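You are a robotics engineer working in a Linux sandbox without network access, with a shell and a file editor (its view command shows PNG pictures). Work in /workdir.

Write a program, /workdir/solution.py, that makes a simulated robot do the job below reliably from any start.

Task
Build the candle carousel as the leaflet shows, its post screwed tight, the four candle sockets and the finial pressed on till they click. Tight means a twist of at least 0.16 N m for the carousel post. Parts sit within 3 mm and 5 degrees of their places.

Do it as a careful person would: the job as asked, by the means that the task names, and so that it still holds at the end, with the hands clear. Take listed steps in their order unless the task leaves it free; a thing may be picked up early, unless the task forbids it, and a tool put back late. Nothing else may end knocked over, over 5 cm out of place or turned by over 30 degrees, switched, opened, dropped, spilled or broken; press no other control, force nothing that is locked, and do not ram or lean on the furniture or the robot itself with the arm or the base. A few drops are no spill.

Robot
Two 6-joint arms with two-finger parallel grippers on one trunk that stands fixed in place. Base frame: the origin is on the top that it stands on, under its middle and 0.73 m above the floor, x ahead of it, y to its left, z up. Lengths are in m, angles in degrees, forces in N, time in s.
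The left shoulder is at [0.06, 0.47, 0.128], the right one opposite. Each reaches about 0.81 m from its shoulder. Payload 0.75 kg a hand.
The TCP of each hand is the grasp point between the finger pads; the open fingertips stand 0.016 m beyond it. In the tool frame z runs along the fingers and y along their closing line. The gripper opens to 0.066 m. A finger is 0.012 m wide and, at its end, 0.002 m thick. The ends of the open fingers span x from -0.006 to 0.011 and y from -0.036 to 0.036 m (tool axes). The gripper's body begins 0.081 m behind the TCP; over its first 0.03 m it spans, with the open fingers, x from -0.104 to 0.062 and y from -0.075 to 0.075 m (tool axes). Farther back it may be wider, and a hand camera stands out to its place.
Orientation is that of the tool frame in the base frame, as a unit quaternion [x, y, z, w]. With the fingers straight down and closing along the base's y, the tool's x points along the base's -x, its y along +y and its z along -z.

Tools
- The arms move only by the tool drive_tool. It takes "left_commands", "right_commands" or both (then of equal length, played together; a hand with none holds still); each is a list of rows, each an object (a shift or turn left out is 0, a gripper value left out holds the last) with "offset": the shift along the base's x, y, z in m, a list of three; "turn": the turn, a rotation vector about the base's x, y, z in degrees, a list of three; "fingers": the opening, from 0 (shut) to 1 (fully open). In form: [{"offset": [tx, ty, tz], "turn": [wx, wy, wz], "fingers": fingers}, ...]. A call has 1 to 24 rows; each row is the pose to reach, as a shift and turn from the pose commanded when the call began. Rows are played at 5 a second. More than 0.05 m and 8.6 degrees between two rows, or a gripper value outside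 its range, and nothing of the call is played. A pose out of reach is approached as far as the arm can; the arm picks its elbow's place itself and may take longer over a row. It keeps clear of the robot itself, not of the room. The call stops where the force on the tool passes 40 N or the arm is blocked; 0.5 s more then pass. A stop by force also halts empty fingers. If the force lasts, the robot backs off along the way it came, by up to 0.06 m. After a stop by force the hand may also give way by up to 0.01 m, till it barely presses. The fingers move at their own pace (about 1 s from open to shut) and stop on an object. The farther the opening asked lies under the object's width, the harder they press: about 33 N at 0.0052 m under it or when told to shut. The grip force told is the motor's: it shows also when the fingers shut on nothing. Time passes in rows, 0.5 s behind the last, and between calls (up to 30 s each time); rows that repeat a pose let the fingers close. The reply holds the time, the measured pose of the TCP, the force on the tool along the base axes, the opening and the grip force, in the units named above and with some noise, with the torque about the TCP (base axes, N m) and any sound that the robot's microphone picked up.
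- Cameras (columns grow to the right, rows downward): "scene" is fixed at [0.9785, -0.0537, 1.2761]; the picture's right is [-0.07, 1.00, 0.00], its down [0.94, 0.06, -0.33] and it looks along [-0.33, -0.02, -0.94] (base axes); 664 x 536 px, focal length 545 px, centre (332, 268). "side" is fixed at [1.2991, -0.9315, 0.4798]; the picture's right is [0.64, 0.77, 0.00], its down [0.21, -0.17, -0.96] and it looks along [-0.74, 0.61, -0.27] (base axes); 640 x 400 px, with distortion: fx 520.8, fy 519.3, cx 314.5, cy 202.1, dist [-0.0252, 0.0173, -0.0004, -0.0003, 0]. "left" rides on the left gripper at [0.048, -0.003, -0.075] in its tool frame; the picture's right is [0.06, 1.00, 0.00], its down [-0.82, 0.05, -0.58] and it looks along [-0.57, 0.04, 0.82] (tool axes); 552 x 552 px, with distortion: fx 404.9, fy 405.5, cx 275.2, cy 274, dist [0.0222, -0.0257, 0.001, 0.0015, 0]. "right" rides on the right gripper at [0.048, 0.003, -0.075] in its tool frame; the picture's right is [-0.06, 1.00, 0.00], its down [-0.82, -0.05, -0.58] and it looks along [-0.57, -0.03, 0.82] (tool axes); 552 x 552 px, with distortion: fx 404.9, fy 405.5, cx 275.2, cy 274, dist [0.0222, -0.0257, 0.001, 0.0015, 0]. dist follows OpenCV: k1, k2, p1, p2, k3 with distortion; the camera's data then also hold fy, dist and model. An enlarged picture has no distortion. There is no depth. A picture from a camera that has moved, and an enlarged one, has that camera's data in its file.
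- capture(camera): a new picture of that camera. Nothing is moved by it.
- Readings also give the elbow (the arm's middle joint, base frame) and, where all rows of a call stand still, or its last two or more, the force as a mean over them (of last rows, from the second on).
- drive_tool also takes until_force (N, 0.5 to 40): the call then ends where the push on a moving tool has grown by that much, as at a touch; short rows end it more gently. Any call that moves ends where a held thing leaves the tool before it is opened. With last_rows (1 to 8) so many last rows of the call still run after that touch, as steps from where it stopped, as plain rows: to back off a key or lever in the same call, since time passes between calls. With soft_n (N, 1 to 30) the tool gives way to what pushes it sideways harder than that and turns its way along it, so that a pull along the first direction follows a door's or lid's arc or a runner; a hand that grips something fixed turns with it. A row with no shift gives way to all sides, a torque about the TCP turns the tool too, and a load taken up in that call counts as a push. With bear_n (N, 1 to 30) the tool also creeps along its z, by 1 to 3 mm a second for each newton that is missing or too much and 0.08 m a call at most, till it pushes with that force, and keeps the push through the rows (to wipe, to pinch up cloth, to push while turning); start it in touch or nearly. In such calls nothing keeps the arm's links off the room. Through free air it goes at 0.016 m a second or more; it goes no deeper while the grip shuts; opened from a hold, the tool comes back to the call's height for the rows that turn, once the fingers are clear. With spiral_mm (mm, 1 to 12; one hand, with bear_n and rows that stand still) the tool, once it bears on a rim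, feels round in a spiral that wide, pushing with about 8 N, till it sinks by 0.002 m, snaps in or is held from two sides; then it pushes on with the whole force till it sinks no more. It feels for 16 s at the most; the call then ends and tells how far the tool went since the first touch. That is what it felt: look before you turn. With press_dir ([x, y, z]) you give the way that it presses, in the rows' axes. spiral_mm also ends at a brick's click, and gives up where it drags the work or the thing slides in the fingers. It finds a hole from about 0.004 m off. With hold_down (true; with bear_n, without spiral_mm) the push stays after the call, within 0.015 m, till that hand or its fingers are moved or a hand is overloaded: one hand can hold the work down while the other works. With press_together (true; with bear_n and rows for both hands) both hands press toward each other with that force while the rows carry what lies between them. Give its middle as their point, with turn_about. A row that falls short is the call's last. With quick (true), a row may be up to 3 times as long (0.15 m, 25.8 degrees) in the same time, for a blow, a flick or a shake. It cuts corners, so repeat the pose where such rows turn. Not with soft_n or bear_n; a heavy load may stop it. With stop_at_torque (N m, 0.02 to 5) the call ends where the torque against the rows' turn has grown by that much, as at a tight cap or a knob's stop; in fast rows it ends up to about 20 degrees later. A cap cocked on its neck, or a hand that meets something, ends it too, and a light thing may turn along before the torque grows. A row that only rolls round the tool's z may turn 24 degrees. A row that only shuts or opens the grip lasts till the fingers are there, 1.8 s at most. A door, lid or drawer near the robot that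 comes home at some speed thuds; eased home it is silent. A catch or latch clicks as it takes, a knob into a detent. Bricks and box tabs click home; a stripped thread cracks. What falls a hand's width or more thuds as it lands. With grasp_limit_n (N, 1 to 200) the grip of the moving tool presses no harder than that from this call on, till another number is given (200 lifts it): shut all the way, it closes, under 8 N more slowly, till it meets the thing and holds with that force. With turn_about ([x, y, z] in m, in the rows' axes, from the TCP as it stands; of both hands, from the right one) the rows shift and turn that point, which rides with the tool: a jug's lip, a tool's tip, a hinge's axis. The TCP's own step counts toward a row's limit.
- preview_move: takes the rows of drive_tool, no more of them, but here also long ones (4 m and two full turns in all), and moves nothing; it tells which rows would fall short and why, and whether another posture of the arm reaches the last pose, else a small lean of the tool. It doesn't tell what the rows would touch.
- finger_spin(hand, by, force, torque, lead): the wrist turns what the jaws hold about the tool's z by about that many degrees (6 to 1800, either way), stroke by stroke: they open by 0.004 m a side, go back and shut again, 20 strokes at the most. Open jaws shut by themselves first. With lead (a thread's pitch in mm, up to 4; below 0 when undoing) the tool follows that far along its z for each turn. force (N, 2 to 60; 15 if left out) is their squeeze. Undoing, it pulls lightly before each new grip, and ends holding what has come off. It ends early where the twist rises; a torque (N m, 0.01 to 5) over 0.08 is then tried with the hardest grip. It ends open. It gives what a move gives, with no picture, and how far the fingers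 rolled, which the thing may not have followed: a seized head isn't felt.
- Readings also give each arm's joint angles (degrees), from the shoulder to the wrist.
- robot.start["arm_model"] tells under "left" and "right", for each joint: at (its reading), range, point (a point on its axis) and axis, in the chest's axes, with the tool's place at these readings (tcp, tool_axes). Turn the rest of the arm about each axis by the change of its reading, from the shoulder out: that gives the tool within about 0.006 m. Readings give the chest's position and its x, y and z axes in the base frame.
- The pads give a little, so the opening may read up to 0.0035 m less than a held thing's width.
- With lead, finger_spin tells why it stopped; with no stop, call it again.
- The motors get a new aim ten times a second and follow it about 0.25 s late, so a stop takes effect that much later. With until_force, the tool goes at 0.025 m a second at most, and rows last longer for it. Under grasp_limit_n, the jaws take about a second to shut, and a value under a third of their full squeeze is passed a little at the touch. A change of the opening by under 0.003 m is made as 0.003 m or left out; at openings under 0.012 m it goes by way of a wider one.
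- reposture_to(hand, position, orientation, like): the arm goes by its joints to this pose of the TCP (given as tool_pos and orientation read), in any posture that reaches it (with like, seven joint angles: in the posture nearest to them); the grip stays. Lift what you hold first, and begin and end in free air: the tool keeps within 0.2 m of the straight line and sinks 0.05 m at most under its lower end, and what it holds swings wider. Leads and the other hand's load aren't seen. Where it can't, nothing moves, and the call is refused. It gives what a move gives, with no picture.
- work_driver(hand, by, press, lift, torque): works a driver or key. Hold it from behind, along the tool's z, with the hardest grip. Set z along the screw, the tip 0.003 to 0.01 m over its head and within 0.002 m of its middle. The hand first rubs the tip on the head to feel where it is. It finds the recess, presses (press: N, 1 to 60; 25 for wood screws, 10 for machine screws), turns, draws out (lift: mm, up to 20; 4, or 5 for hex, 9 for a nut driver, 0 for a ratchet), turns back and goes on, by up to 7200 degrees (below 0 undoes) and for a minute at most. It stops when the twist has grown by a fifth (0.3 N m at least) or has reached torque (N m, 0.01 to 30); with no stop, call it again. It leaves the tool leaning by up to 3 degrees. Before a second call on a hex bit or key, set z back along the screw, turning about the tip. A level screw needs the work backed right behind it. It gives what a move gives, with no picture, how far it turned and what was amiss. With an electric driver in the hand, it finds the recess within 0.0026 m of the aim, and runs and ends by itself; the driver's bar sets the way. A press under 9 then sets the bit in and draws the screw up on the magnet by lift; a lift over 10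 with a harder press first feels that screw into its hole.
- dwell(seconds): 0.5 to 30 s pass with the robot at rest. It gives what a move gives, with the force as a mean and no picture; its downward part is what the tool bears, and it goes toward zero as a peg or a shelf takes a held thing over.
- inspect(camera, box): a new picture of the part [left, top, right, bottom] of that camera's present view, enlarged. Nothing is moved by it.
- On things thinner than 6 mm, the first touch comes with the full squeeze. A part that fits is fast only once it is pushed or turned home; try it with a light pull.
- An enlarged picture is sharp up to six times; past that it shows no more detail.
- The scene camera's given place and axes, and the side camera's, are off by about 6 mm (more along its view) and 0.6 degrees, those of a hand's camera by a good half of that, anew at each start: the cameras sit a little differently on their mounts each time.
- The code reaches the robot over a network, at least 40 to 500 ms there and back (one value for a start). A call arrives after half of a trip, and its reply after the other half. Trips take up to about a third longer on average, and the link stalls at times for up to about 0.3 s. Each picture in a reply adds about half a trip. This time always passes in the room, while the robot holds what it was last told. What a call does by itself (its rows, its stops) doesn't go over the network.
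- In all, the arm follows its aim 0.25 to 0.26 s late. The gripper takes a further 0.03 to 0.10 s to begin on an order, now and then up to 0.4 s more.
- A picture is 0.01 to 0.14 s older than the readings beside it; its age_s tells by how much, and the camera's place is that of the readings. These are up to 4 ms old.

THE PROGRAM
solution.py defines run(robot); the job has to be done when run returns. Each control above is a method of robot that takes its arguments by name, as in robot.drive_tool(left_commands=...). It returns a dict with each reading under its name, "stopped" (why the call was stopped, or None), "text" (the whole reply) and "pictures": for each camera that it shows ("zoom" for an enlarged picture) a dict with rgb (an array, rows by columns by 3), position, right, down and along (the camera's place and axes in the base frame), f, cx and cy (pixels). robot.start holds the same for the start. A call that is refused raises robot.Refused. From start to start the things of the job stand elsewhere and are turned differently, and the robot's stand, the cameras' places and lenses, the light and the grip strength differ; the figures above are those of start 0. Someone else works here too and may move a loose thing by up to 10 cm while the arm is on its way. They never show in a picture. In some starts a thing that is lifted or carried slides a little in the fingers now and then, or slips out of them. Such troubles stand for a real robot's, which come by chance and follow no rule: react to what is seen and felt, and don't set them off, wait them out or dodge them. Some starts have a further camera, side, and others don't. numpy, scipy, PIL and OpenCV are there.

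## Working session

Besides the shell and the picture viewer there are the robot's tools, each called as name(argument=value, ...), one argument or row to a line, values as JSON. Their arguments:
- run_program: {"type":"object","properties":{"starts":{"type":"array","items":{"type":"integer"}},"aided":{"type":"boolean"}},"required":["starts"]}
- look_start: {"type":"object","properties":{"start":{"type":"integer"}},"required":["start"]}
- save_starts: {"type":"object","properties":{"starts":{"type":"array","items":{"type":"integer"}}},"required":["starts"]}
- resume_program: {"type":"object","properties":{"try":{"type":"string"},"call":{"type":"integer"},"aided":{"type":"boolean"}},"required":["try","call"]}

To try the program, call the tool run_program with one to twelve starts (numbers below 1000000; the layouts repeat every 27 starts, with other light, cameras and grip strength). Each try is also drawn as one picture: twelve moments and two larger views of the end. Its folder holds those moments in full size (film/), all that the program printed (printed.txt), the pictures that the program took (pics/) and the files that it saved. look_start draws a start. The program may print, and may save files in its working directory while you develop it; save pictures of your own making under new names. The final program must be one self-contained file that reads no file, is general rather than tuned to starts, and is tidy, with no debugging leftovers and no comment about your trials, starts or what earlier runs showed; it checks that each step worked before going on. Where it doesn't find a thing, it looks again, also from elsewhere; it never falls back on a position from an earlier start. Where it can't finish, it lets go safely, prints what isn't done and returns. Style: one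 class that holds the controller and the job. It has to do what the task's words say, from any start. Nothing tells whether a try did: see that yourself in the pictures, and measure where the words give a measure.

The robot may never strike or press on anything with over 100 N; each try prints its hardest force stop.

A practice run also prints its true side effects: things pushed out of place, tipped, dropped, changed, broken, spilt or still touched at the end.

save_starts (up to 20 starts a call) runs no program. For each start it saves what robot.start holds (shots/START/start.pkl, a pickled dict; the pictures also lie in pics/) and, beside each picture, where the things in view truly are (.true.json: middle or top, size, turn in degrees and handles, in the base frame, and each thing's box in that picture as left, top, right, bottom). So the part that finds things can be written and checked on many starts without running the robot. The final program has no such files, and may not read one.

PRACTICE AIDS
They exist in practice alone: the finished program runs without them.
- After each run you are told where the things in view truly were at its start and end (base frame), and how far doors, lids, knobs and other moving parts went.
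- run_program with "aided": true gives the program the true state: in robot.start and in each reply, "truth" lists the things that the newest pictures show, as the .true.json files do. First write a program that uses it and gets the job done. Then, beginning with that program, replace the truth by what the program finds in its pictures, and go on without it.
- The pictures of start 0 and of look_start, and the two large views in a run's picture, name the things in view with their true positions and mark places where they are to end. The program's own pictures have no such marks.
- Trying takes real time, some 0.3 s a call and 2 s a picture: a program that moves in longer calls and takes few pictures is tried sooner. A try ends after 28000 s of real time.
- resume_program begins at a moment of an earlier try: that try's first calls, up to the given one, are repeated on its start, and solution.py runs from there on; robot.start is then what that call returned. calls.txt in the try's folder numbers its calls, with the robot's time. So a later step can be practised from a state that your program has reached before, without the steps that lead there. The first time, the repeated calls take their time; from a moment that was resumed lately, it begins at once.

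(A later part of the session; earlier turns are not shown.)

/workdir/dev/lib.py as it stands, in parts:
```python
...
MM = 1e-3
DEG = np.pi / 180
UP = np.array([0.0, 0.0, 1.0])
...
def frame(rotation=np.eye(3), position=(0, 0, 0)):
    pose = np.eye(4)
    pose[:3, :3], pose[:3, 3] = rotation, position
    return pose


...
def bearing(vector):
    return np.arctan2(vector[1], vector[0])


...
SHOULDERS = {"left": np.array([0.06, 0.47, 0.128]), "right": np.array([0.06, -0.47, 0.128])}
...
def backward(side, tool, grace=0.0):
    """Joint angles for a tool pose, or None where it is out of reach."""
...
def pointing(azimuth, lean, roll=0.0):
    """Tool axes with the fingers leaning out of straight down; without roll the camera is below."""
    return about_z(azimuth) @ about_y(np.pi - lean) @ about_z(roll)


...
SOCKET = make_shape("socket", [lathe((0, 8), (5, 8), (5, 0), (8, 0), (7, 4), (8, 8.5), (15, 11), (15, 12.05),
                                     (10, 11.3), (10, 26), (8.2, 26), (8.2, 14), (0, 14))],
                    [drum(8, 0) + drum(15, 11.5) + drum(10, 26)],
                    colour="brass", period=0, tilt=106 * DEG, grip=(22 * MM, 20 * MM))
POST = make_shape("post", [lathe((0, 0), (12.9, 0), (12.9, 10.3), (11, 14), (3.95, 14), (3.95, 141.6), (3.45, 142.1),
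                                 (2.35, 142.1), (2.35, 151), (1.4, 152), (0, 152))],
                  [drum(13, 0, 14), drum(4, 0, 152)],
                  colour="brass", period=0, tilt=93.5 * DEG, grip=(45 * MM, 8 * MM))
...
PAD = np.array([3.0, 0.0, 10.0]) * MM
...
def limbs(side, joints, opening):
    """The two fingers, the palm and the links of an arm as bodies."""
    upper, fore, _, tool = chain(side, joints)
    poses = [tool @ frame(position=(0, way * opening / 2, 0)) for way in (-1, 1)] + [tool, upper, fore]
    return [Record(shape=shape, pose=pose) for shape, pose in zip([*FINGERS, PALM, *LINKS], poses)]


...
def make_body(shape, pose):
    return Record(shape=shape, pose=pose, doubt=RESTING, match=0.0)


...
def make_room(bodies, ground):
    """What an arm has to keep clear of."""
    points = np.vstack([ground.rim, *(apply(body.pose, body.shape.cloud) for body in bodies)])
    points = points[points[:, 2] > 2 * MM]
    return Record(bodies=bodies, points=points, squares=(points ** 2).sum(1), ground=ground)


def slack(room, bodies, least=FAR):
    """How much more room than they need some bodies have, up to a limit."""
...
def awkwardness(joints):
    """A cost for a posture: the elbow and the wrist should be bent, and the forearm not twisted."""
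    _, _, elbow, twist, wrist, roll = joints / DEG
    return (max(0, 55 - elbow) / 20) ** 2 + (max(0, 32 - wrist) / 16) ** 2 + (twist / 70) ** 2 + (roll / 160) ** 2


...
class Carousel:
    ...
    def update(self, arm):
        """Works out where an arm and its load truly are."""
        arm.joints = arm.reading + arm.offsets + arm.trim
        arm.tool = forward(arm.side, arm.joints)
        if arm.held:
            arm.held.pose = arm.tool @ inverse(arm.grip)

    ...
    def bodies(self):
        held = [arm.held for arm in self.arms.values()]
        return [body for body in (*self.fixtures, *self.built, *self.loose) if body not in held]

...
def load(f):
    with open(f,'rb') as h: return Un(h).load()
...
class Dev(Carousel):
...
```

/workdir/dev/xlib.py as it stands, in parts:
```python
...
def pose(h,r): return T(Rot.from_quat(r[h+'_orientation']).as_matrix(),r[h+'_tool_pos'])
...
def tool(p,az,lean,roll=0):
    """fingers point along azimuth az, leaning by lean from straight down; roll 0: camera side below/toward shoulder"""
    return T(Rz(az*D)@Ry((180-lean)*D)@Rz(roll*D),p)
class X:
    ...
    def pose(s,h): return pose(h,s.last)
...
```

```bash
cd /workdir/dev; cat p7.py; cat h0.py; cat e9.py; cat mk
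```

```text
# ---------------------------------------------------------------------------- the robot

# A joint lags behind its command by a sag under its load and, against its motion, by a play due to friction.
# The lag is linear in 30 numbers that are learned on the way: see lag_terms.
STIFFNESS = np.array([120, 190, 220, 65, 60, 14.4])
LAG = np.r_[np.zeros(12), -0.5 / STIFFNESS, np.array([0.15, 0.7, 0.45, 0.13, 0.17, 0.08, 0, 0.08, 0.02, 0, 0, 0]) * DEG]
LAG_SPREAD = np.r_[doubt(3, 8, 1, 1), np.full(6, 0.05 * DEG), 0.4 / STIFFNESS,
                   np.array([0.05, 0.3, 0.2, 0.04, 0.05, 0.03, 0, 0.04, 0.02, 0, 0, 0]) * DEG]
LAG_DRIFT = np.r_[np.zeros(6), np.full(6, 0.015 * DEG), np.zeros(18)]
SCATTER = doubt(0.5, 0.5, 0.13, 0.13)


def torques(slopes, lever, weight):
    """The joint torques of a weight that hangs on a lever from the tool."""
    return slopes.T @ np.r_[-weight * UP, np.cross(lever, -weight * UP)]


def lag_terms(side, joints, ways, push=0.0):
    """The terms of the joints' lag: the first command's offset, a bias, the sag, and the play with and without load."""
    upper, fore, _, tool = chain(side, joints)
    slopes = jacobian(side, joints)
    load = sum(torques(slopes, apply(link, centre) - tool[:3, 3], weight) * (np.arange(6) < count)
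               for link, centre, weight, count in ((upper, (0.02, 0, 0.2), 8, 2), (fore, (0, 0, 0.17), 7.5, 3),
                                                   (tool, (-0.012, 0, -0.11), 9, 6)))
    back = np.linalg.inv(slopes)
    borne = np.abs(load - torques(slopes, np.zeros(3), push))
    return np.c_[back[:, :3], back[:, 3:] @ tool[:3, :3], np.eye(6), np.diag(load), np.diag(ways), np.diag(ways * borne)]


class Carousel:
    """Drives the two arms and builds the carousel."""

    def __init__(self, robot):
        self.robot = robot
        self.arms = {side: Record(side=side, offsets=np.zeros(6), trim=np.zeros(6), held=None,
                                  lag=LAG, lag_doubt=np.diag(LAG_SPREAD ** 2)) for side in SHOULDERS}
        self.note(robot.start)
        for side, arm in self.arms.items():
            arm.command = arm.reading
            arm.given_mount = arm.mount = inverse(arm.tool) @ camera_pose(robot.start["pictures"][side])
        self.eye = camera_pose(robot.start["pictures"]["scene"])
        self.base, self.ground, self.calibrated = None, None, False
        self.fixtures, self.loose, self.built, self.seats = [], [], [], []

    # ------------------------------------------------------------------------ moving

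    def update(self, arm):
        """Works out where an arm and its load truly are."""
        arm.joints = arm.reading + arm.offsets + arm.trim
        arm.tool = forward(arm.side, arm.joints)
        if arm.held:
            arm.held.pose = arm.tool @ inverse(arm.grip)

    def note(self, reply):
        """Takes in the readings of a reply; the tool's pose refines the coarser joint angles."""
        for side, arm in self.arms.items():
            joints = np.delete(reply[side + "_joint angles"], 2) * DEG * JOINT_SIGNS[side]
            tool = frame(Rotation.from_quat(reply[side + "_orientation"]).as_matrix(), reply[side + "_tool_pos"])
            arm.reading = joints + joint_change(side, joints, tool, 0.3 * DEG)
            arm.opening = reply[side + "_gripper_width"]
            self.update(arm)
        return reply

    def drive(self, arm, commands):
        """Plays a list of joint commands as rows; gives the replies' text."""
        poses, text = [forward(arm.side, arm.command)], ""
        for start, end in zip([arm.command, *commands], commands):
            poses += [forward(arm.side, joints) for joints in spaced(arm.side, [start, end], 0.045, 8 * DEG)[1:]]
        for first in range(0, len(poses) - 1, 24):
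            changes = [difference(pose, poses[first]) for pose in poses[first + 1:first + 25]]
            rows = [{"offset": change[:3].tolist(), "turn": (change[3:] / DEG).tolist()} for change in changes]
            reply = self.note(self.robot.drive_tool(**{arm.side + "_commands": rows}))
            text += reply["text"]
            if reply["stopped"]:
                known = np.arange(len(LAG)) >= 6
                arm.command, arm.lag = arm.reading, arm.lag * known
                arm.lag_doubt = arm.lag_doubt * np.outer(known, known) + np.diag(np.r_[(LAG_SPREAD[:6] / 3) ** 2, 0 * LAG[6:]])
                raise Setback(f"the {arm.side} arm was stopped: {reply['stopped']}")
        arm.command = commands[-1]
        return text

    def follow(self, arm, postures, pace=0.03, push=0.0, free=True):
        """Leads the joints through postures, ahead by their lag, and pushes down with so many newtons."""
        path = spaced(arm.side, [arm.reading, *(joints - arm.offsets - arm.trim for joints in postures)], pace)
        strains = [torques(jacobian(arm.side, joints), forward(arm.side, joints)[:3, :3] @ PAD, push) / STIFFNESS
                   for joints in path]
        ways = np.clip((np.diff(path, axis=0) + (strains[-1] if len(path) == 2 else 0)) / (0.04 * DEG), -1, 1)
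        commands = [joints + strain + lag_terms(arm.side, joints, way, push) @ arm.lag
                    for joints, strain, way in zip(path, strains, [ways[0], *ways])]
        rest = path[-1] + strains[-1] + lag_terms(arm.side, path[-1], np.zeros(6)) @ arm.lag
        before = arm.reading
        text = self.drive(arm, commands + [commands[-1], rest])
        if free and not push:
            self.learn_lag(arm, path[-1], ways[-1] * (np.abs(ways[-1]) == 1) * (np.abs(path[-1] - before) > 0.1 * DEG))
        return text

    def learn_lag(self, arm, aim, ways):
        """Corrects the lag by how far the joints that moved ended from their aim (a Kalman filter)."""
        moved = ways != 0
        terms, back = lag_terms(arm.side, aim, ways)[moved], np.linalg.inv(jacobian(arm.side, aim))[moved]
        miss = (aim - arm.reading)[moved]
        arm.lag_doubt = arm.lag_doubt + np.diag(LAG_DRIFT ** 2)
        expected = terms @ arm.lag_doubt @ terms.T + back * SCATTER ** 2 @ back.T + np.eye(len(miss)) * (0.05 * DEG) ** 2
        surprise = miss @ np.linalg.solve(expected, miss)
        gain = arm.lag_doubt @ terms.T @ np.linalg.inv(expected) / max(1.0, surprise / 20)
        arm.lag = arm.lag + gain @ miss
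        arm.lag_doubt = arm.lag_doubt - gain @ terms @ arm.lag_doubt

    def move(self, arm, tool, tolerance=2 * MM, pace=0.012):
        """Takes the tool along a straight line to a pose, and corrects it till it is within a tolerance."""
        for _ in range(6):
            if norm(difference(tool, arm.tool) * [1, 1, 0.6, 0.04, 0.04, 0.04]) < tolerance:
                break
            self.follow(arm, straight(arm.side, arm.tool, tool), pace)

    def set_fingers(self, arm, opening):
        row = {"fingers": min(1.0, opening / WIDEST)}
        return self.note(self.robot.drive_tool(**{arm.side + "_commands": [row, row]}))

    def bodies(self):
        held = [arm.held for arm in self.arms.values()]
        return [body for body in (*self.fixtures, *self.built, *self.loose) if body not in held]

    def slack_for(self, arm, least=FAR):
        """A function that tells how much room an arm and its load have in a posture."""
        room = make_room(self.bodies(), self.ground)

        def slack_at(joints):
            load = [Record(shape=arm.held.shape, pose=forward(arm.side, joints) @ inverse(arm.grip))] if arm.held else []
            return slack(room, limbs(arm.side, joints, arm.opening) + load, least)
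        return slack_at

    def travel(self, arm, joints):
        """Takes an arm to a posture, over whatever is in the way."""
        arm.trim = np.zeros(6)
        self.update(arm)
        wanted = 0.02 if self.calibrated else 0.05
        self.follow(arm, find_route(arm.side, arm.joints, joints, self.slack_for(arm, wanted), wanted))

    def park(self, arm):
        way = np.sign(SHOULDERS[arm.side][1])
        joints = backward(arm.side, frame(pointing(way * 35 * DEG, 10 * DEG), (0.28, way * 0.62, 0.3)))
        if self.ground is None:
            self.follow(arm, [lifted(arm.side, arm.joints, 0.33), joints])
        elif np.abs(joints - arm.joints).max() > 10 * DEG:
            self.travel(arm, joints)

    def take_turn(self, side):
        """The arm of a side, with the other one out of its way."""
        for arm in self.arms.values():
            if arm.side != side:
                self.park(arm)
        return self.arms[side]

    # ------------------------------------------------------------------------ looking

    def hand_view(self, arm):
        picture = self.robot.capture(camera=arm.side)["pictures"][arm.side]
        view = make_view(picture, arm.tool @ arm.mount)
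        view.hands = limbs(arm.side, arm.joints, arm.opening)[:2]
        return view

    def scene_view(self, points=None):
        """A picture from the scene camera, enlarged to take in some points if they are given."""
        if points is None:
            picture = self.robot.capture(camera="scene")["pictures"]["scene"]
        else:
            whole = make_view(self.robot.start["pictures"]["scene"], self.eye)
            pixels, size = project(whole, points), np.array(whole.image.shape[1::-1])
            span = size * min(1.0, max(1 / 6, *np.ptp(pixels, axis=0) / size))
            corner = ((pixels.min(0) + pixels.max(0) - span) / 2).clip(0, size - span)
            picture = self.robot.inspect(camera="scene", box=np.r_[corner, corner + span].round().astype(int).tolist())["pictures"]["zoom"]
        view = make_view(picture, self.eye)
        view.hands = [body for arm in self.arms.values() for body in limbs(arm.side, arm.joints, arm.opening)]
        return view

    def calibrate(self):
        """Finds the joints' offsets and the cameras' true places from pictures of the base."""
        given_eye, first_guess = self.eye, self.base.pose
        others = [body for body in self.bodies() if body is not self.base]

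        def camera_of(sample):
            arm = self.arms.get(sample.side)
            return forward(arm.side, sample.reading + arm.offsets) @ arm.mount if arm else self.eye

        def sight(sample, search):
            sample.view.pose = camera_of(sample)
            sighting = sight_base(sample.view, self.base.pose, others, search)
            vars(sample).update(vars(sighting) if sighting else {"seen": None})

        def solve():
            arms, self.eye, self.base.pose = solve_calibration([s for s in samples if s.seen is not None], first_guess, given_eye)
            for side, (offsets, mount) in arms.items():
                arm = self.arms[side]
                arm.offsets, arm.mount = offsets, nudged(arm.given_mount, mount)
                self.update(arm)

        samples = [Record(side=None, view=self.scene_view(apply(self.base.pose, BASE.cloud * 1.15)))]
        sight(samples[0], 0.01)
        for side in SHOULDERS:
            arm = self.take_turn(side)
            for joints in calibration_postures(side, self.base.pose[:3, 3], self.slack_for(arm, 0.06)):
                self.travel(arm, joints)
                view = self.hand_view(arm)
                view.hands = []
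                samples.append(Record(side=side, view=view, reading=arm.reading, mount=arm.given_mount))
                sight(samples[-1], 0.08)
                solve()
        for sample in samples:
            sight(sample, 0.0)
        solve()
        self.samples = samples
        self.calibrated = True

    def measure(self, arm, bodies, search=0.0, scene=True):
        """Fits bodies to the hand's and the scene's picture, and corrects the arm's place and its grip."""
        views = [self.hand_view(arm)]
        views[0].doubt = doubt(1.0, 1.0, 0.25, 0.25)
        if scene:
            views.append(self.scene_view(np.vstack([apply(body.pose, body.shape.cloud[::5]) for body in bodies])))
        others = [body for body in self.bodies() if body not in bodies]
        fit(views, bodies, others, search)
        tool = views[0].pose @ inverse(arm.mount)
        arm.trim = arm.trim + joint_change(arm.side, arm.joints, tool, 2 * DEG)
        if arm.held in bodies:
            arm.grip = inverse(arm.held.pose) @ tool
        self.update(arm)
        return views

    # ------------------------------------------------------------------------ handling

    def pick(self, part, hold):
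        arm = self.take_turn(hold.side)
        width = part.shape.grip[1]
        self.set_fingers(arm, width + GAPE)
        self.travel(arm, backward(arm.side, backed_off(hold.tool, STAND_OFF)))
        planned = inverse(part.pose) @ hold.tool
        part.doubt = doubt(6, 1, 2, 10)
        self.measure(arm, [part], 0.012, scene=False)
        if part.match < 0.5:
            raise Setback(f"the {part.shape.name} is not where it was")
        self.move(arm, backed_off(part.pose @ planned, 0.022))
        part.doubt = doubt(1, 1, 1, 3)
        self.measure(arm, [part], scene=False)
        self.move(arm, part.pose @ planned, 0.8 * MM, 0.006)
        self.set_fingers(arm, 0.0)
        if not -6 * MM < arm.opening - width < 3 * MM:
            raise Setback(f"the fingers missed the {part.shape.name}")
        arm.held, arm.grip = part, hold.grip
        part.pose = arm.tool @ inverse(arm.grip)
        self.move(arm, shifted(arm.tool, UP * LIFT), 4 * MM, 0.006)
        part.doubt = doubt(1.5, 1.5, 3, 3)
        self.measure(arm, [part], 0.004, scene=False)
        return arm

    def tool_for(self, arm, pose, near):
        """The tool's pose, turned like another one, that puts the held part on a pose whatever its spin."""
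        part = near @ inverse(arm.grip)
        return frame(swing(part[:3, 2], pose[:3, 2]) @ part[:3, :3], pose[:3, 3]) @ arm.grip

    def lower(self, arm, tool, step=2.5 * MM):
        """Lowers the tool in steps along a line to a pose or onto what stops it; gives the height that is left."""
        stalls = 0
        while stalls < 2 and (left := arm.tool[2, 3] - tool[2, 3]) > 0.3 * MM:
            drop = min(step, max(left, 1.5 * MM))
            self.follow(arm, straight(arm.side, arm.tool, shifted(tool, UP * (left - drop))), push=1.5 * stalls, free=False)
            stalls = stalls + 1 if tool[2, 3] + left - arm.tool[2, 3] < 0.3 * drop else 0
        return arm.tool[2, 3] - tool[2, 3]

    def relax(self, arm):
        self.drive(arm, [arm.reading + lag_terms(arm.side, arm.reading, np.zeros(6)) @ arm.lag])

    def orbit(self, arm, hub, tool, start, end, push=0.0, sink=0.0):
        """Swings the tool, given by its pose at angle 0, round the axis of a hub from one angle to another."""
        angles = np.linspace(start, end, int(abs(end - start) / (4 * DEG)) + 2)
        poses = [hub @ frame(about_z(angle), -UP * sink * (angle - start)) @ inverse(hub) @ tool for angle in angles]
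        return self.follow(arm, [straight(arm.side, pose, pose)[0] for pose in poses], 0.01, push, free=not arm.held)

    def release(self, arm):
        self.relax(arm)
        self.set_fingers(arm, arm.held.shape.grip[1] + GAPE)
        arm.held = None
        self.move(arm, backed_off(arm.tool, STAND_OFF), 5 * MM, 0.006)

    def bring(self, arm, goal):
        """Carries the held part to just above a goal; gives the tool's pose at the goal."""
        hold = best_hold(arm.side, arm.grip, goal, goal.depth + 0.012, make_room(self.bodies() + [goal], self.ground))
        if hold is None:
            raise Setback(f"the {goal.shape.name} cannot be put there as it is held")
        above = backward(arm.side, shifted(hold.tool, UP * (goal.depth + 0.012)))
        self.travel(arm, lifted(arm.side, above, hold.tool[2, 3] + goal.depth + 0.025))
        self.move(arm, shifted(hold.tool, UP * (goal.depth + 0.008)))
        return hold.tool

    def line_up(self, arm, seat, near, height):
        """Steers the held part to a height over its seat by what the cameras show."""
        for look in range(5):
            arm.held.doubt = doubt(1.5, 1.5, 3, 3)
            seat.host.doubt = doubt(0.5, 0.2, 0.1, 0.3)
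            self.measure(arm, [arm.held, seat.host], 0.0 if look else 0.004)
            seat.pose = seat.host.pose @ frame(position=seat.place)
            tool = self.tool_for(arm, seat.pose, near)
            above = shifted(tool, UP * height)
            error = difference(above, arm.tool)
            self.move(arm, above, 0.6 * MM)
            if norm(error * [1, 1, 0.3, 0.02, 0.02, 0.02]) < 1.5 * MM:
                break
        return tool

    def add_seats(self, host):
        for shape, place, depth in SEATS.get(host.shape, []):
            self.seats.append(Record(shape=shape, host=host, place=place * MM, depth=depth * MM,
                                     pose=host.pose @ frame(position=place * MM)))

    def choose(self, shape):
        """A loose part of a shape, the hold to pick it up with, and where to take it."""
        seats = [seat for seat in self.seats if seat.shape is shape]
        room = make_room(self.bodies(), self.ground)
        for seat in seats:
            seat.holds = all_holds(seat, seat.depth + 0.012, make_room(self.bodies() + [seat], self.ground))
        plans = [(*plan_carry(part, seats, room), part) for part in self.loose if part.shape is shape]
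        cost, hold, goal, part = min(plans, key=lambda plan: plan[0], default=(np.inf,) * 4)
        if cost == np.inf:
            raise Setback(f"no {shape.name} is within reach")
        return part, hold, goal


# ---- development hooks
import pickle, time, os
np.set_printoptions(linewidth=200, suppress=True, precision=2)
E6 = np.repeat([MM, DEG], 3)
def truth_bodies(truth):
    out=[]
    for t in truth:
        n=t['name']; S=[s for k,s in (('base',BASE),('socket',SOCKET),('post',POST),('turntable',TURNTABLE),('figure',FIGURE),('wheel',WHEEL),('finial',FINIAL),('carousel candle',CANDLE)) if k in n]
        if not S: continue
        S=S[0]; tilt=t.get('tilt',0)*DEG
        R=about_z((t['yaw']-90)*DEG)@about_y(tilt) if tilt>.2 else about_z(t['yaw']*DEG)
        out.append(make_body(S,frame(R,np.array(t['centre'])-R[:,2]*S.height/2)))
    return out
SHAPES={s.name:s for s in [BASE,*ORDER]}
LIMBS=[*FINGERS,PALM,*LINKS]
class Spy:
    def __init__(s,r): s.r=r; s.start=r.start; s.Refused=r.Refused; s.n=0; s.last=r.start; s.pics=[]
    def __getattr__(s,k):
        def call(**kw):
            s.n+=1; r=getattr(s.r,k)(**kw)
            if r.get('pictures'): s.pics.append(r); s.pic=r
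            else: s.last=r
            return r
        return call
class Pk(pickle.Pickler):
    def persistent_id(s,o):
        if isinstance(o,Record):
            for k,v in SHAPES.items():
                if o is v: return k
            for k,v in enumerate(LIMBS):
                if o is v: return k
    def reducer_override(s,o):
        if type(o) is Record: return (SimpleNamespace,(),dict(vars(o)))
        return NotImplemented
class Un(pickle.Unpickler):
    def persistent_load(s,k): return SHAPES[k] if isinstance(k,str) else LIMBS[k]
    def find_class(s,m,n): return Record if n=='SimpleNamespace' else super().find_class(m,n)
def dump(o,f):
    with open(f,'wb') as h: Pk(h).dump(o)
def load(f):
    with open(f,'rb') as h: return Un(h).load()
def slim(v): return Record(**{**vars(v),'image':v.image.round().astype(np.uint8),'edge_maps':None})
class Dev(Carousel):
    def __init__(s,robot,state=None):
        s.k=0
        if state:
            vars(s).update(load(state)); s.robot=Spy(robot); s.robot.start=s.start0; s.robot.n=s.n0
        else: super().__init__(Spy(robot))
    def save(s,name):
        d={k:v for k,v in vars(s).items() if k not in('robot','samples','follow')}; d['start0']=s.robot.start; d['n0']=s.robot.n
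        dump(d,name+'.pkl'); print('saved',name,'call',s.robot.n)
    def measure(s,arm,bodies,search=0.0,scene=True):
        before=[b.pose for b in bodies]; t0=arm.tool; n=len(s.robot.pics)
        views=super().measure(arm,bodies,search,scene); s.k+=1
        truth=[t for r in s.robot.pics[n:] for t in r.get('truth',[])]; s.robot.pics=[]
        dump(dict(views=[slim(v) for v in views],bodies=bodies,before=before,t0=t0,arm=arm,others=[b for b in s.bodies() if b not in bodies and b.shape.name in SHAPES],truth=truth),'m%03d.pkl'%s.k)
        print('m%d'%s.k,'tool',(difference(arm.tool,t0)/E6).round(1),*['%s %s %.2f'%(b.shape.name[:4],(difference(b.pose,p)/E6).round(1),b.match) for b,p in zip(bodies,before)])
        return views
    def true_survey(s):
        v=s.scene_view(); B=truth_bodies(s.robot.pic['truth'])
        if s.base is None: s.base=[b for b in B if b.shape is BASE][0]; s.built=[s.base]
        s.loose=[b for b in B if b.shape is not BASE and not any(o.shape is b.shape and norm(middle_of(o)-middle_of(b))<.008 for o in s.built)]
        if s.ground is None or not s.seats:
            s.ground=map_ground(v); s.fixtures=find_leaflet(v,s.ground)+find_rack([b for b in B if b.shape is CANDLE])
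    def show(s,arm,tool,tag=''):
        r=s.robot.last; k=arm.side
        print(tag,(difference(arm.tool,tool)/E6).round(1),'F',r.get(k+'_wrist_force'),'T',r.get(k+'_ft_torque'),'w%.1f'%(arm.opening*1e3),*[(q,r[q]) for q in r if 'sound' in q or 'heard' in q])
    def peek(s,arm,goal,tag=''):
        r=s.robot.last; k=arm.side; F=r.get(k+'_wrist_force'); tau=s.tau(arm); G=r.get(k+'_grasp_force'); snd=[l for l in r['text'].split('\n') if 'sound' in l or 'heard' in l or 'click' in l]
        v=s.hand_view(arm); b=arm.held; b.doubt=doubt(2,2,5,5); g=arm.grip; fit([v],[b],[],.003); arm.grip=inverse(b.pose)@arm.tool
        e=difference(b.pose,goal.pose)/E6; A=about_z(-bearing(arm.tool[:3,1])+np.pi/2); sw=spin_of(swing(UP,b.pose[:3,2]))/DEG
        print(tag,'foot',(A@e[:3]).round(1),'tilt',(A@sw)[:2].round(1),'pad',(apply(arm.grip,PAD)/MM).round(1),'F',(A@F).round(0),'lag',s.strain(arm).round(1),*snd)
    def drive(s,arm,aims,**o):
        rec=[arm.side,arm.command,np.array(aims),arm.reading]
        try: return super().drive(arm,aims,**o)
        finally:
            r=s.robot.last; rec+=[arm.reading,np.r_[r[arm.side+'_wrist_force'],r[arm.side+'_ft_torque']],r['t'],s.robot.n,arm.lag]
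            with open('drive.pkl','ab') as f: pickle.dump(rec,f)
    def tau(s,arm):
        r=s.robot.last; return jacobian(arm.side,arm.reading).T@np.r_[r[arm.side+'_wrist_force'],r[arm.side+'_ft_torque']]
    def strain(s,arm): return (arm.command-arm.reading-lag_terms(arm.side,arm.reading,np.zeros(6))@arm.lag)/DEG
    def follow(s,arm,postures,*a,**k):
        t=super().follow(arm,postures,*a,**k); e=difference(arm.tool,forward(arm.side,postures[-1]))/E6
        with open('land.txt','a') as f: print(s.robot.n,arm.side[0],len(postures),e.round(1),file=f)
        return t
def run(robot):
    c=Dev(robot); t=time.time()
    for arm in c.arms.values(): c.park(arm)
    c.true_survey(); B=c.base.pose; e0=c.eye
    c.calibrate(); print('base',difference(c.base.pose,B)/E6)
    for arm in c.arms.values(): c.park(arm); print((arm.lag[:6]/E6).round(1),arm.lag[12:18]*STIFFNESS,arm.lag[18:27]/DEG)
    c.true_survey(); c.add_seats(c.base); c.save('s0')
    part=[b for b in c.loose if b.shape is POST][0]; seat=[s for s in c.seats if s.shape is POST][0]
    hold=best_hold('right',grasp(POST,45*DEG),part,LIFT,make_room(c.bodies(),c.ground)); print(hold.slack)
    arm=c.pick(part,hold); near=c.bring(arm,seat); tool=c.line_up(arm,seat,near,seat.depth+.003); c.peek(arm,seat,'lined'); c.save('s1')
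    c.lower(arm,tool); c.peek(arm,seat,'low'); c.save('s2')
    tool=c.tool_for(arm,shifted(seat.pose,UP*(arm.held.pose[2,3]-seat.pose[2,3])),arm.tool); part=arm.held; a=0
    for n in range(3):
        for k in range(2 if n==0 else 4):
            c.orbit(arm,seat.pose,tool,a*DEG,(a-20)*DEG,push=3); a-=20; c.peek(arm,seat,'a%d'%a)
        c.scene_view(apply(c.base.pose,BASE.cloud)); print([(t['name'][9:],t['centre'],t['yaw']) for t in c.robot.pic['truth'] if t['name'][9:] in('base','post')])
        if n==2: break
        c.relax(arm); c.set_fingers(arm,.016); arm.held=None; c.orbit(arm,seat.pose,tool,a*DEG,40*DEG); a=40; T=seat.pose@frame(about_z(a*DEG))@inverse(seat.pose)@tool
        print('back',difference(arm.tool,T)/E6); c.move(arm,T,.8*MM); c.set_fingers(arm,0); arm.held=part; arm.grip=inverse(part.pose)@arm.tool
    c.save('s3')
#!/bin/bash
cd /workdir/dev; cat p1.py p2.py p3.py p4.py p5.py p6.py p7.py h0.py > lib.py; [ -n "$1" ] && cat lib.py $1 > ../solution.py; python -c "import lib"
```

View /workdir/start0/pics/000_scene.png

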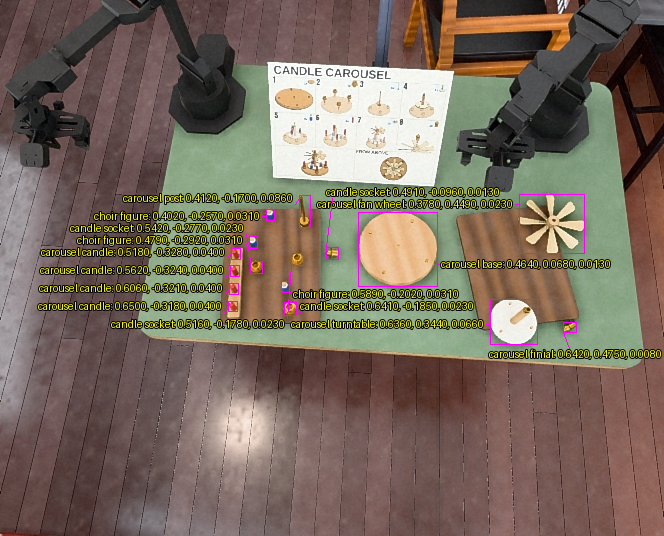

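View /workdir/start0/pics/000_side.png

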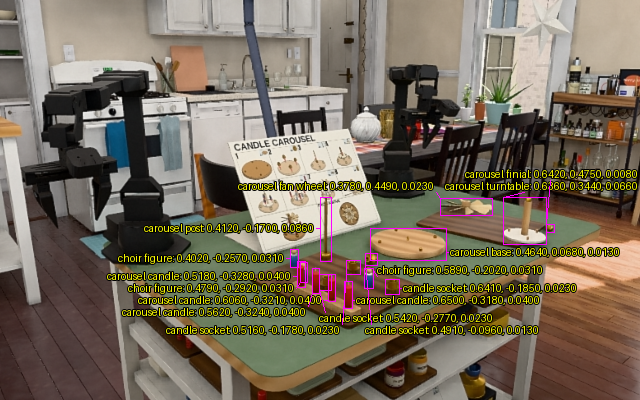

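```bash
cd /workdir; ls runs runs/017_start0 runs/017_start0/*/ | head -120; cat shots/0/pics/000_scene.true.json | head -c 3500; tail -30 runs/017_start0/printed.txt
```

```text
runs:
001_start0
004_start0
005_start0
005_start2
005_start5
006_start1
007_start0
008_start1
009_start0
010_start0
010_start1
010_start11
010_start14
010_start15
010_start16
010_start2
010_start3
010_start4
010_start6
010_start8
010_start9
011_start0
012_start0
013_start0
014_start0
015_start0
016_start0
017_start0

runs/017_start0:
calls.txt
drive.pkl
film
film.png
land.txt
m001.pkl
m002.pkl
m003.pkl
m004.pkl
m005.pkl
pics
printed.txt
s0.pkl
s1.pkl
s2.pkl
solution.py

runs/017_start0/film/:
00_0s.png
01_9s.png
02_32s.png
03_44s.png
04_66s.png
05_83s.png
06_104s.png
07_123s.png
08_143s.png
09_160s.png
10_188s.png
11_199s.png

runs/017_start0/pics/:
000_left.json
000_left.png
000_right.json
000_right.png
000_scene.json
000_scene.png
000_side.json
000_side.png
004_scene.json
004_scene.png
005_zoom.json
005_zoom.png
009_left.json
009_left.png
011_left.json
011_left.png
014_left.json
014_left.png
018_left.json
018_left.png
021_left.json
021_left.png
025_left.json
025_left.png
027_left.json
027_left.png
030_left.json
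030_left.png
033_left.json
033_left.png
040_right.json
040_right.png
043_right.json
043_right.png
047_right.json
047_right.png
050_right.json
050_right.png
053_right.json
053_right.png
055_right.json
055_right.png
059_right.json
059_right.png
062_right.json
062_right.png
066_right.json
066_right.png
070_scene.json
070_scene.png
075_right.json
075_right.png
080_right.json
080_right.png
084_right.json
084_right.png
090_right.json
{"time_s": 0.0, "things": [{"name": "carousel base", "centre": [0.464, 0.068, 0.013], "size": [0.196, 0.196, 0.026], "yaw": -160.0, "tilt": 0, "foot_top_z": [0.0, 0.026], "box": [358, 212, 437, 286]}, {"name": "carousel candle", "centre": [0.65, -0.318, 0.04], "size": [0.014, 0.014, 0.059], "yaw": 94.0, "tilt": 0, "foot_top_z": [0.01, 0.069], "box": [228, 301, 237, 311]}, {"name": "carousel candle", "centre": [0.606, -0.321, 0.04], "size": [0.014, 0.014, 0.059], "yaw": 94.0, "tilt": 0, "foot_top_z": [0.01, 0.069], "box": [229, 283, 238, 294]}, {"name": "carousel candle", "centre": [0.562, -0.324, 0.04], "size": [0.014, 0.014, 0.059], "yaw": 94.0, "tilt": 0, "foot_top_z": [0.01, 0.069], "box": [230, 265, 239, 276]}, {"name": "carousel candle", "centre": [0.518, -0.328, 0.04], "size": [0.014, 0.014, 0.059], "yaw": 94.0, "tilt": 0, "foot_top_z": [0.01, 0.069], "box": [231, 248, 240, 259]}, {"name": "carousel turntable", "centre": [0.636, 0.344, 0.066], "size": [0.108, 0.108, 0.111], "yaw": 160.0, "tilt": 0, "foot_top_z": [0.01, 0.121], "box": [490, 299, 537, 344]}, {"name": "choir figure", "centre": [0.479, -0.292, 0.031], "size": [0.018, 0.018, 0.042], "yaw": -136.0, "tilt": 0, "foot_top_z": [0.01, 0.052], "box": [249, 236, 257, 248]}, {"name": "choir figure", "centre": [0.402, -0.257, 0.031], "size": [0.018, 0.018, 0.042], "yaw": -53.0, "tilt": 0,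 "foot_top_z": [0.01, 0.052], "box": [266, 209, 274, 220]}, {"name": "choir figure", "centre": [0.589, -0.202, 0.031], "size": [0.018, 0.018, 0.042], "yaw": 136.0, "tilt": 0, "foot_top_z": [0.01, 0.052], "box": [281, 281, 289, 292]}, {"name": "carousel fan wheel", "centre": [0.378, 0.449, 0.023], "size": [0.16, 0.16, 0.026], "yaw": 43.0, "tilt": 0, "foot_top_z": [0.01, 0.036], "box": [519, 194, 584, 253]}, {"name": "carousel post", "centre": [0.412, -0.17, 0.086], "size": [0.026, 0.026, 0.152], "yaw": 94.0, "tilt": 0, "foot_top_z": [0.01, 0.162], "box": [299, 195, 310, 227]}, {"name": "candle socket", "centre": [0.542, -0.277, 0.023], "size": [0.03, 0.03, 0.026], "yaw": 105.0, "tilt": 0, "foot_top_z": [0.01, 0.036], "box": [250, 261, 262, 273]}, {"name": "candle socket", "centre": [0.641, -0.185, 0.023], "size": [0.03, 0.03, 0.026], "yaw": -88.0, "tilt": 0, "foot_top_z": [0.01, 0.036], "box": [284, 302, 296, 315]}, {"name": "candle socket", "centre": [0.491, -0.096, 0.013], "size": [0.03, 0.03, 0.026], "yaw": -1.0, "tilt": 106, "foot_top_z": [-0.008, 0.035], "box": [326, 247, 338, 259]}, {"name": "candle socket", "centre": [0.516, -0.178, 0.023], "size": [0.03, 0.03, 0.026], "yaw": 62.0, "tilt": 0, "foot_top_z": [0.01, 0.036], "box": [291, 253, 303, 265]}, {"name": "carousel finial", "centre": [0.642, 0.475, 0.008], "size": [0.017, 0.017, 0.032], "yaw": 36.0, "tilt": 87, "foot_top_z": [-0.004, 0.021], "box": [563, 322, 576, 332]}]}m2 tool [ 0.  -0.   0.2  0.   0.   0. ] post [-0.   0.  -0.1 -0.1 -0.3  0. ] 0.96
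m3 tool [ 0.1 -0.3 -0.4 -0.  -0.   0. ] post [-0.3  0.6  0.7  0.3  0.   0. ] 0.90
m4 tool [ 0.1 -0.1  0.7  0.2  0.1 -0. ] post [ 0.1  0.   0.8  0.7 -0.6  0. ] 0.80 base [ 0.   0.  -0.   0.   0.1 -0. ] 0.85
m5 tool [ 0.   0.1  0.  -0.  -0.1  0.1] post [ 0.   0.   0.1 -0.1  0.  -0. ] 0.75 base [ 0.  0.  0.  0.  0. -0.] 0.87
lined foot [ 0.5 -0.1 12.2] tilt [0.1 1. ] pad [-0.9  0.5 44.3] F [-0. -0. -1.] lag [-0.  -0.  -0.   0.1  0.1 -0. ]
saved s1 call 74
low foot [ 1.2 -0.6  4. ] tilt [-0.2 -1.2] pad [ 0.3  0.4 44. ] F [-1. -1. -0.] lag [ 0.   0.5  0.   0.4  0.5 -0.2]
saved s2 call 80
a-20 foot [0.2 0.4 3.4] tilt [0.1 0.8] pad [-0.6  0.5 44.1] F [2. 2. 2.] lag [ 0.   0.6  0.3 -0.   0.4  0.7]
Traceback (most recent call last):
  File "solution.py", line 1460, in run
    c.orbit(arm,seat.pose,tool,a*DEG,(a-20)*DEG,push=3); a-=20; c.peek(arm,seat,'a%d'%a)
    ~~~~~~~^^^^^^^^^^^^^^^^^^^^^^^^^^^^^^^^^^^^^^^^^^^^
  File "solution.py", line 1310, in orbit
    return self.follow(arm, [straight(arm.side, pose, pose)[0] for pose in poses], 0.01, push, free=not arm.held)
           ~~~~~~~~~~~^^^^^^^^^^^^^^^^^^^^^^^^^^^^^^^^^^^^^^^^^^^^^^^^^^^^^^^^^^^^^^^^^^^^^^^^^^^^^^^^^^^^^^^^^^^
  File "solution.py", line 1443, in follow
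    t=super().follow(arm,postures,*a,**k); e=difference(arm.tool,forward(arm.side,postures[-1]))/E6
  File "solution.py", line 1125, in follow
    text = self.drive(arm, commands + [commands[-1], rest])
  File "solution.py", line 1435, in drive
    try: return super().drive(arm,aims,**o)
                ~~~~~~~~~~~~~^^^^^^^^^^^^^^
  File "solution.py", line 1111, in drive
    raise Setback(f"the {arm.side} arm was stopped: {reply['stopped']}")
<run_path>.Setback: the right arm was stopped: stopped in row 6 (right hand): the arm was blocked (upper arm on something outside); the commanded pose is now the measured one
```

```bash
cd /workdir; ls runs/001_start0/pics runs/004_start0/pics pics | head -60; cat runs/017_start0/calls.txt | sed -n '72,90p' | cut -c1-300
```

```text
pics:

runs/001_start0/pics:
000_left.json
000_left.png
000_right.json
000_right.png
000_scene.json
000_scene.png
000_side.json
000_side.png
001_zoom.json
001_zoom.png
002_zoom.json
002_zoom.png
003_zoom.json
003_zoom.png
004_zoom.json
004_zoom.png
005_zoom.json
005_zoom.png
006_zoom.json
006_zoom.png
007_zoom.json
007_zoom.png
008_zoom.json
008_zoom.png
009_zoom.json
009_zoom.png
011_zoom.json
011_zoom.png
012_zoom.json
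012_zoom.png
013_zoom.json
013_zoom.png

runs/004_start0/pics:
000_left.json
000_left.png
000_right.json
000_right.png
000_scene.json
000_scene.png
000_side.json
000_side.png
005_right.json
005_right.png
008_right.json
008_right.png
009_zoom.json
009_zoom.png
010_zoom.json
010_zoom.png
011_zoom.json
011_zoom.png
72 183.7 s capture
73 184.2 s inspect
74 184.7 s capture
75 186.6 s drive_tool
76 188.2 s drive_tool
77 189.8 s drive_tool
78 191.4 s drive_tool
79 193.1 s drive_tool
80 193.4 s capture
81 196.1 s drive_tool
82 196.4 s capture
83 198.7 s drive_tool
```

View /workdir/runs/001_start0/pics/001_zoom.png

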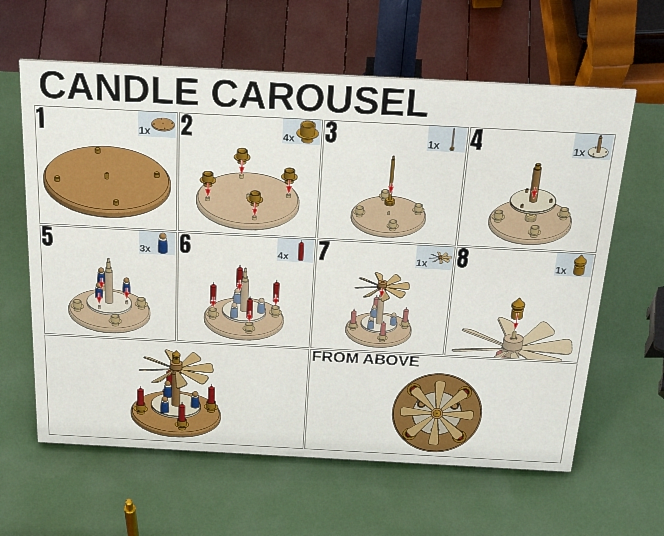

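View /workdir/runs/017_start0/pics/080_right.png

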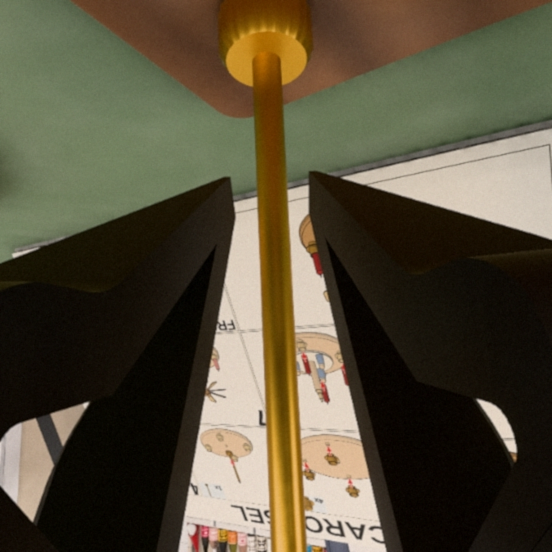

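```bash
cd /workdir/dev; cat t_plan.py; cat > t_sw.py <<'E'
from lib import *
S=load('runs/017_start0/s2.pkl'); c=Dev.__new__(Dev); vars(c).update(S)
arm=c.arms['right']; seat=[s for s in c.seats if s.shape is POST][0]
socks=[make_body(SOCKET,s.pose) for s in c.seats if s.shape is SOCKET]
room=make_room([b for b in c.bodies() if b.shape is not SOCKET]+socks,c.ground)
print(arm.joints/DEG, bearing(arm.tool[:3,2])/DEG, [b.pose[:3,3] for b in c.fixtures])
for side in SHOULDERS:
  for h,lean in ((45,45),(45,35),(45,55),(60,45),(60,60),(80,70)):
    out=[]
    for a in range(-180,180,8):
        ax=pointing(a*DEG,lean*DEG); T=frame(ax,seat.pose[:3,3]+UP*h*MM-ax@PAD); j=backward(side,T)
        if j is None: continue
        L=limbs(side,j,.017); out.append('%d:%.0f/%.0f/%.1f'%(a,slack(room,L[:3])/MM,slack(room,L[3:])/MM,awkwardness(j)))
    print(side,h,lean,*out)
E
python t_sw.py
```

```text
import sys,pickle,time
import lib as L
from lib import *
from dbg import *
np.set_printoptions(linewidth=200,suppress=True,precision=3)
def show(c): return '-' if c[1] is None else '%s%d c%.1f(%.0f,%.0f)'%(c[1].side[0],round(c[1].lean/DEG),c[0],c[1].slack*1e3,c[2].slack*1e3)
for s in (0,1,3,4,8,11,15,16):
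    log=pickle.load(open(f'runs/010_start{s}/log.pkl','rb')); B=truth_bodies(L,log[0]['truth']); p=log[0]['pictures']['scene']; v=make_view(p,camera_pose(p)); v.doubt=doubt(6,10,.6,.6)
    big=[b for b in B if b.shape in(BASE,TURNTABLE,WHEEL)]; fit([v],big,B,search=.03,reaches=(8,6,4,3,2)); v.doubt=FIXED
    g=map_ground(v); fx=find_leaflet(v,g)+find_rack([b for b in B if b.shape is CANDLE]); t=time.time()
    base=[b for b in B if b.shape is BASE][0]; P=base.pose; built=[]; print('start',s,P[:2,3])
    at=lambda r,a,z:P@frame(position=polar(r*MM,a*DEG,z*MM))
    for shape,seats,rise in((SOCKET,[at(78,45+90*k,16) for k in range(4)],.02),(POST,[at(0,0,16)],.025),(TURNTABLE,[at(0,0,30)],.15),(FIGURE,[at(42,30+120*k,35) for k in range(3)],.02),
        (CANDLE,[at(78,45+90*k,30) for k in range(4)],.025),(WHEEL,[at(0,0,129.6)],.05),(FINIAL,[at(0,0,158)],.02)):
        mine=[b for b in B if b.shape is shape]; room=make_room(B+fx+built,g); H=[all_holds(b,.03,room) for b in mine]
        B=[b for b in B if b not in mine]; new=[make_body(shape,p) for p in seats]; built+=new; room=make_room(B+fx+built,g); G=[all_holds(b,rise,room) for b in new]
        def rng(h):
            return '/'.join('%s%d..%d'%(sd[0],min(k[1] for k in h if k[0]==sd),max(k[1] for k in h if k[0]==sd)) for sd in SHOULDERS if any(k[0]==sd for k in h)) or 'NONE'
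        if s in(3,): print(' ',shape.name,'pick',[('' if standing(b) else 'L')+rng(h) for b,h in zip(mine,H)],'seat',[rng(h) for h in G])
        print('  ',shape.name,[show(min((best_carry(h,k) for k in G),key=lambda c:c[0])) for h in H],'noseat',sum(not k for k in G),'nopick',sum(not k for k in H)) if s in(3,) or not all(G+H) else 0
    print('  %.1fs'%(time.time()-t))
[54.45 41.48 67.46 -9.62 27.03 13.58] 48.23226601440952 [array([ 0.28, -0.06,  0.  ]), array([ 0.65, -0.32,  0.01])]
left 45 45 -132:23/40/1.4 -124:23/40/0.8 -116:23/40/0.8 -108:23/40/0.8 -100:23/40/0.9 -92:23/40/0.9 -84:23/40/0.9 -76:23/40/0.8 -68:23/40/0.9 -60:24/40/1.2 -52:24/40/1.6 -36:24/40/1.5 -28:24/40/1.1 -20:24/40/0.8 -12:23/40/0.9 -4:23/40/0.9 4:23/40/0.9 12:23/40/0.9 20:23/40/0.8 28:23/40/0.8 36:23/40/0.9 44:23/29/1.7
left 45 35 -132:22/40/1.1 -124:22/40/0.7 -116:22/40/0.6 -108:22/40/0.6 -100:22/40/0.5 -92:22/40/0.5 -84:22/40/0.4 -76:22/40/0.4 -68:22/40/0.2 -60:22/40/0.1 -52:22/40/0.1 -44:23/40/0.1 -36:23/40/0.1 -28:22/40/0.2 -20:22/40/0.3 -12:22/40/0.4 -4:22/40/0.4 4:22/40/0.5 12:22/40/0.5 20:22/40/0.6 28:22/40/0.6 36:22/40/0.7 44:22/40/1.4
left 45 55 -132:21/40/1.7 -124:19/40/1.1 -116:18/40/1.1 -108:18/40/1.2 -100:20/40/1.3 -92:23/40/1.4 -84:26/40/1.6 -76:26/40/1.8 -68:26/40/2.2 -60:26/40/3.4 -28:18/40/3.0 -20:18/40/2.0 -12:19/38/1.7 -4:22/35/1.5 4:26/34/1.4 12:26/34/1.3 20:26/37/1.2 28:26/33/1.1 36:26/28/1.1 44:22/14/2.2
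left 60 45 -132:37/40/1.5 -124:37/40/0.8 -116:37/40/0.8 -108:37/40/0.8 -100:37/40/0.8 -92:37/40/0.8 -84:37/40/0.8 -76:37/40/0.8 -68:37/40/0.7 -60:37/40/1.0 -52:37/40/1.2 -44:37/40/1.3 -36:37/40/1.2 -28:37/40/0.9 -20:37/40/0.7 -12:37/40/0.8 -4:37/40/0.8 4:37/40/0.8 12:37/40/0.8 20:37/40/0.8 28:37/40/0.8 36:37/40/0.9 44:37/29/1.9
left 60 60 -132:23/40/1.9 -124:21/40/1.2 -116:20/40/1.2 -108:20/40/1.3 -100:22/40/1.5 -92:25/40/1.6 -84:30/40/1.8 -76:37/40/2.1 -68:40/40/2.6 -60:32/40/3.9 -52:27/40/6.2 -36:21/40/5.4 -28:20/40/3.5 -20:20/38/2.5 -12:22/34/2.1 -4:24/30/1.8 4:28/29/1.6 12:34/28/1.4 20:40/31/1.3 28:34/29/1.2 36:28/23/1.2
left 80 70 -132:18/40/2.5 -124:18/40/1.4 -116:18/40/1.5 -108:18/40/1.7 -100:18/40/1.9 -92:21/40/2.1 -84:25/40/2.4 -76:40/40/2.9 -68:40/40/3.6 -60:28/40/4.6 -52:23/40/6.2 -36:18/40/5.7 -28:18/32/4.3 -20:18/25/3.4 -12:18/20/2.8 -4:20/18/2.3 4:24/18/2.0 12:31/18/1.8 20:40/20/1.6 28:31/20/1.5 36:24/14/1.5
right 45 45 4:23/-9/1.5 12:23/1/0.7 20:23/9/0.5 28:23/16/0.4 36:23/23/0.2 44:23/29/0.2 52:23/35/0.2 60:23/40/0.2 68:23/40/0.2 76:23/40/0.3 84:23/40/0.5 92:23/40/0.6 100:23/40/1.1
right 45 35 20:22/7/0.7 28:22/14/0.3 36:22/21/0.1 44:22/26/0.0 52:22/31/0.0 60:22/35/0.0 68:22/38/0.1 76:22/40/0.2 84:22/40/0.6 92:22/40/1.3
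right 45 55 4:26/-10/1.1 12:26/-2/1.0 20:26/8/1.0 28:26/15/1.0 36:26/23/1.4 68:18/40/1.5 76:19/40/1.1 84:21/40/1.0 92:25/40/1.0 100:26/40/1.0 108:26/40/1.8
right 60 45 4:37/-8/1.6 12:37/2/0.7 20:37/10/0.4 28:37/17/0.4 36:37/24/0.2 44:37/30/0.1 52:37/37/0.1 60:37/40/0.1 68:37/40/0.2 76:37/40/0.3 84:37/40/0.4 92:37/40/0.6 100:37/40/1.2
right 60 60 -4:24/-25/2.3 4:28/-12/1.2 12:34/-2/1.2 20:40/6/1.3 28:34/14/1.4 36:28/23/2.1 68:20/40/2.4 76:21/40/1.6 84:24/40/1.4 92:27/40/1.2 100:32/40/1.2 108:40/40/1.7
right 80 70 -4:20/-26/2.1 4:24/-14/1.6 12:31/-4/1.8 20:40/8/2.1 28:31/16/2.5 36:24/25/3.4 44:20/40/5.4 60:18/40/6.1 68:18/40/3.8 76:18/40/2.7 84:19/40/2.2 92:23/40/1.9 100:28/40/1.6 108:40/40/1.8
```

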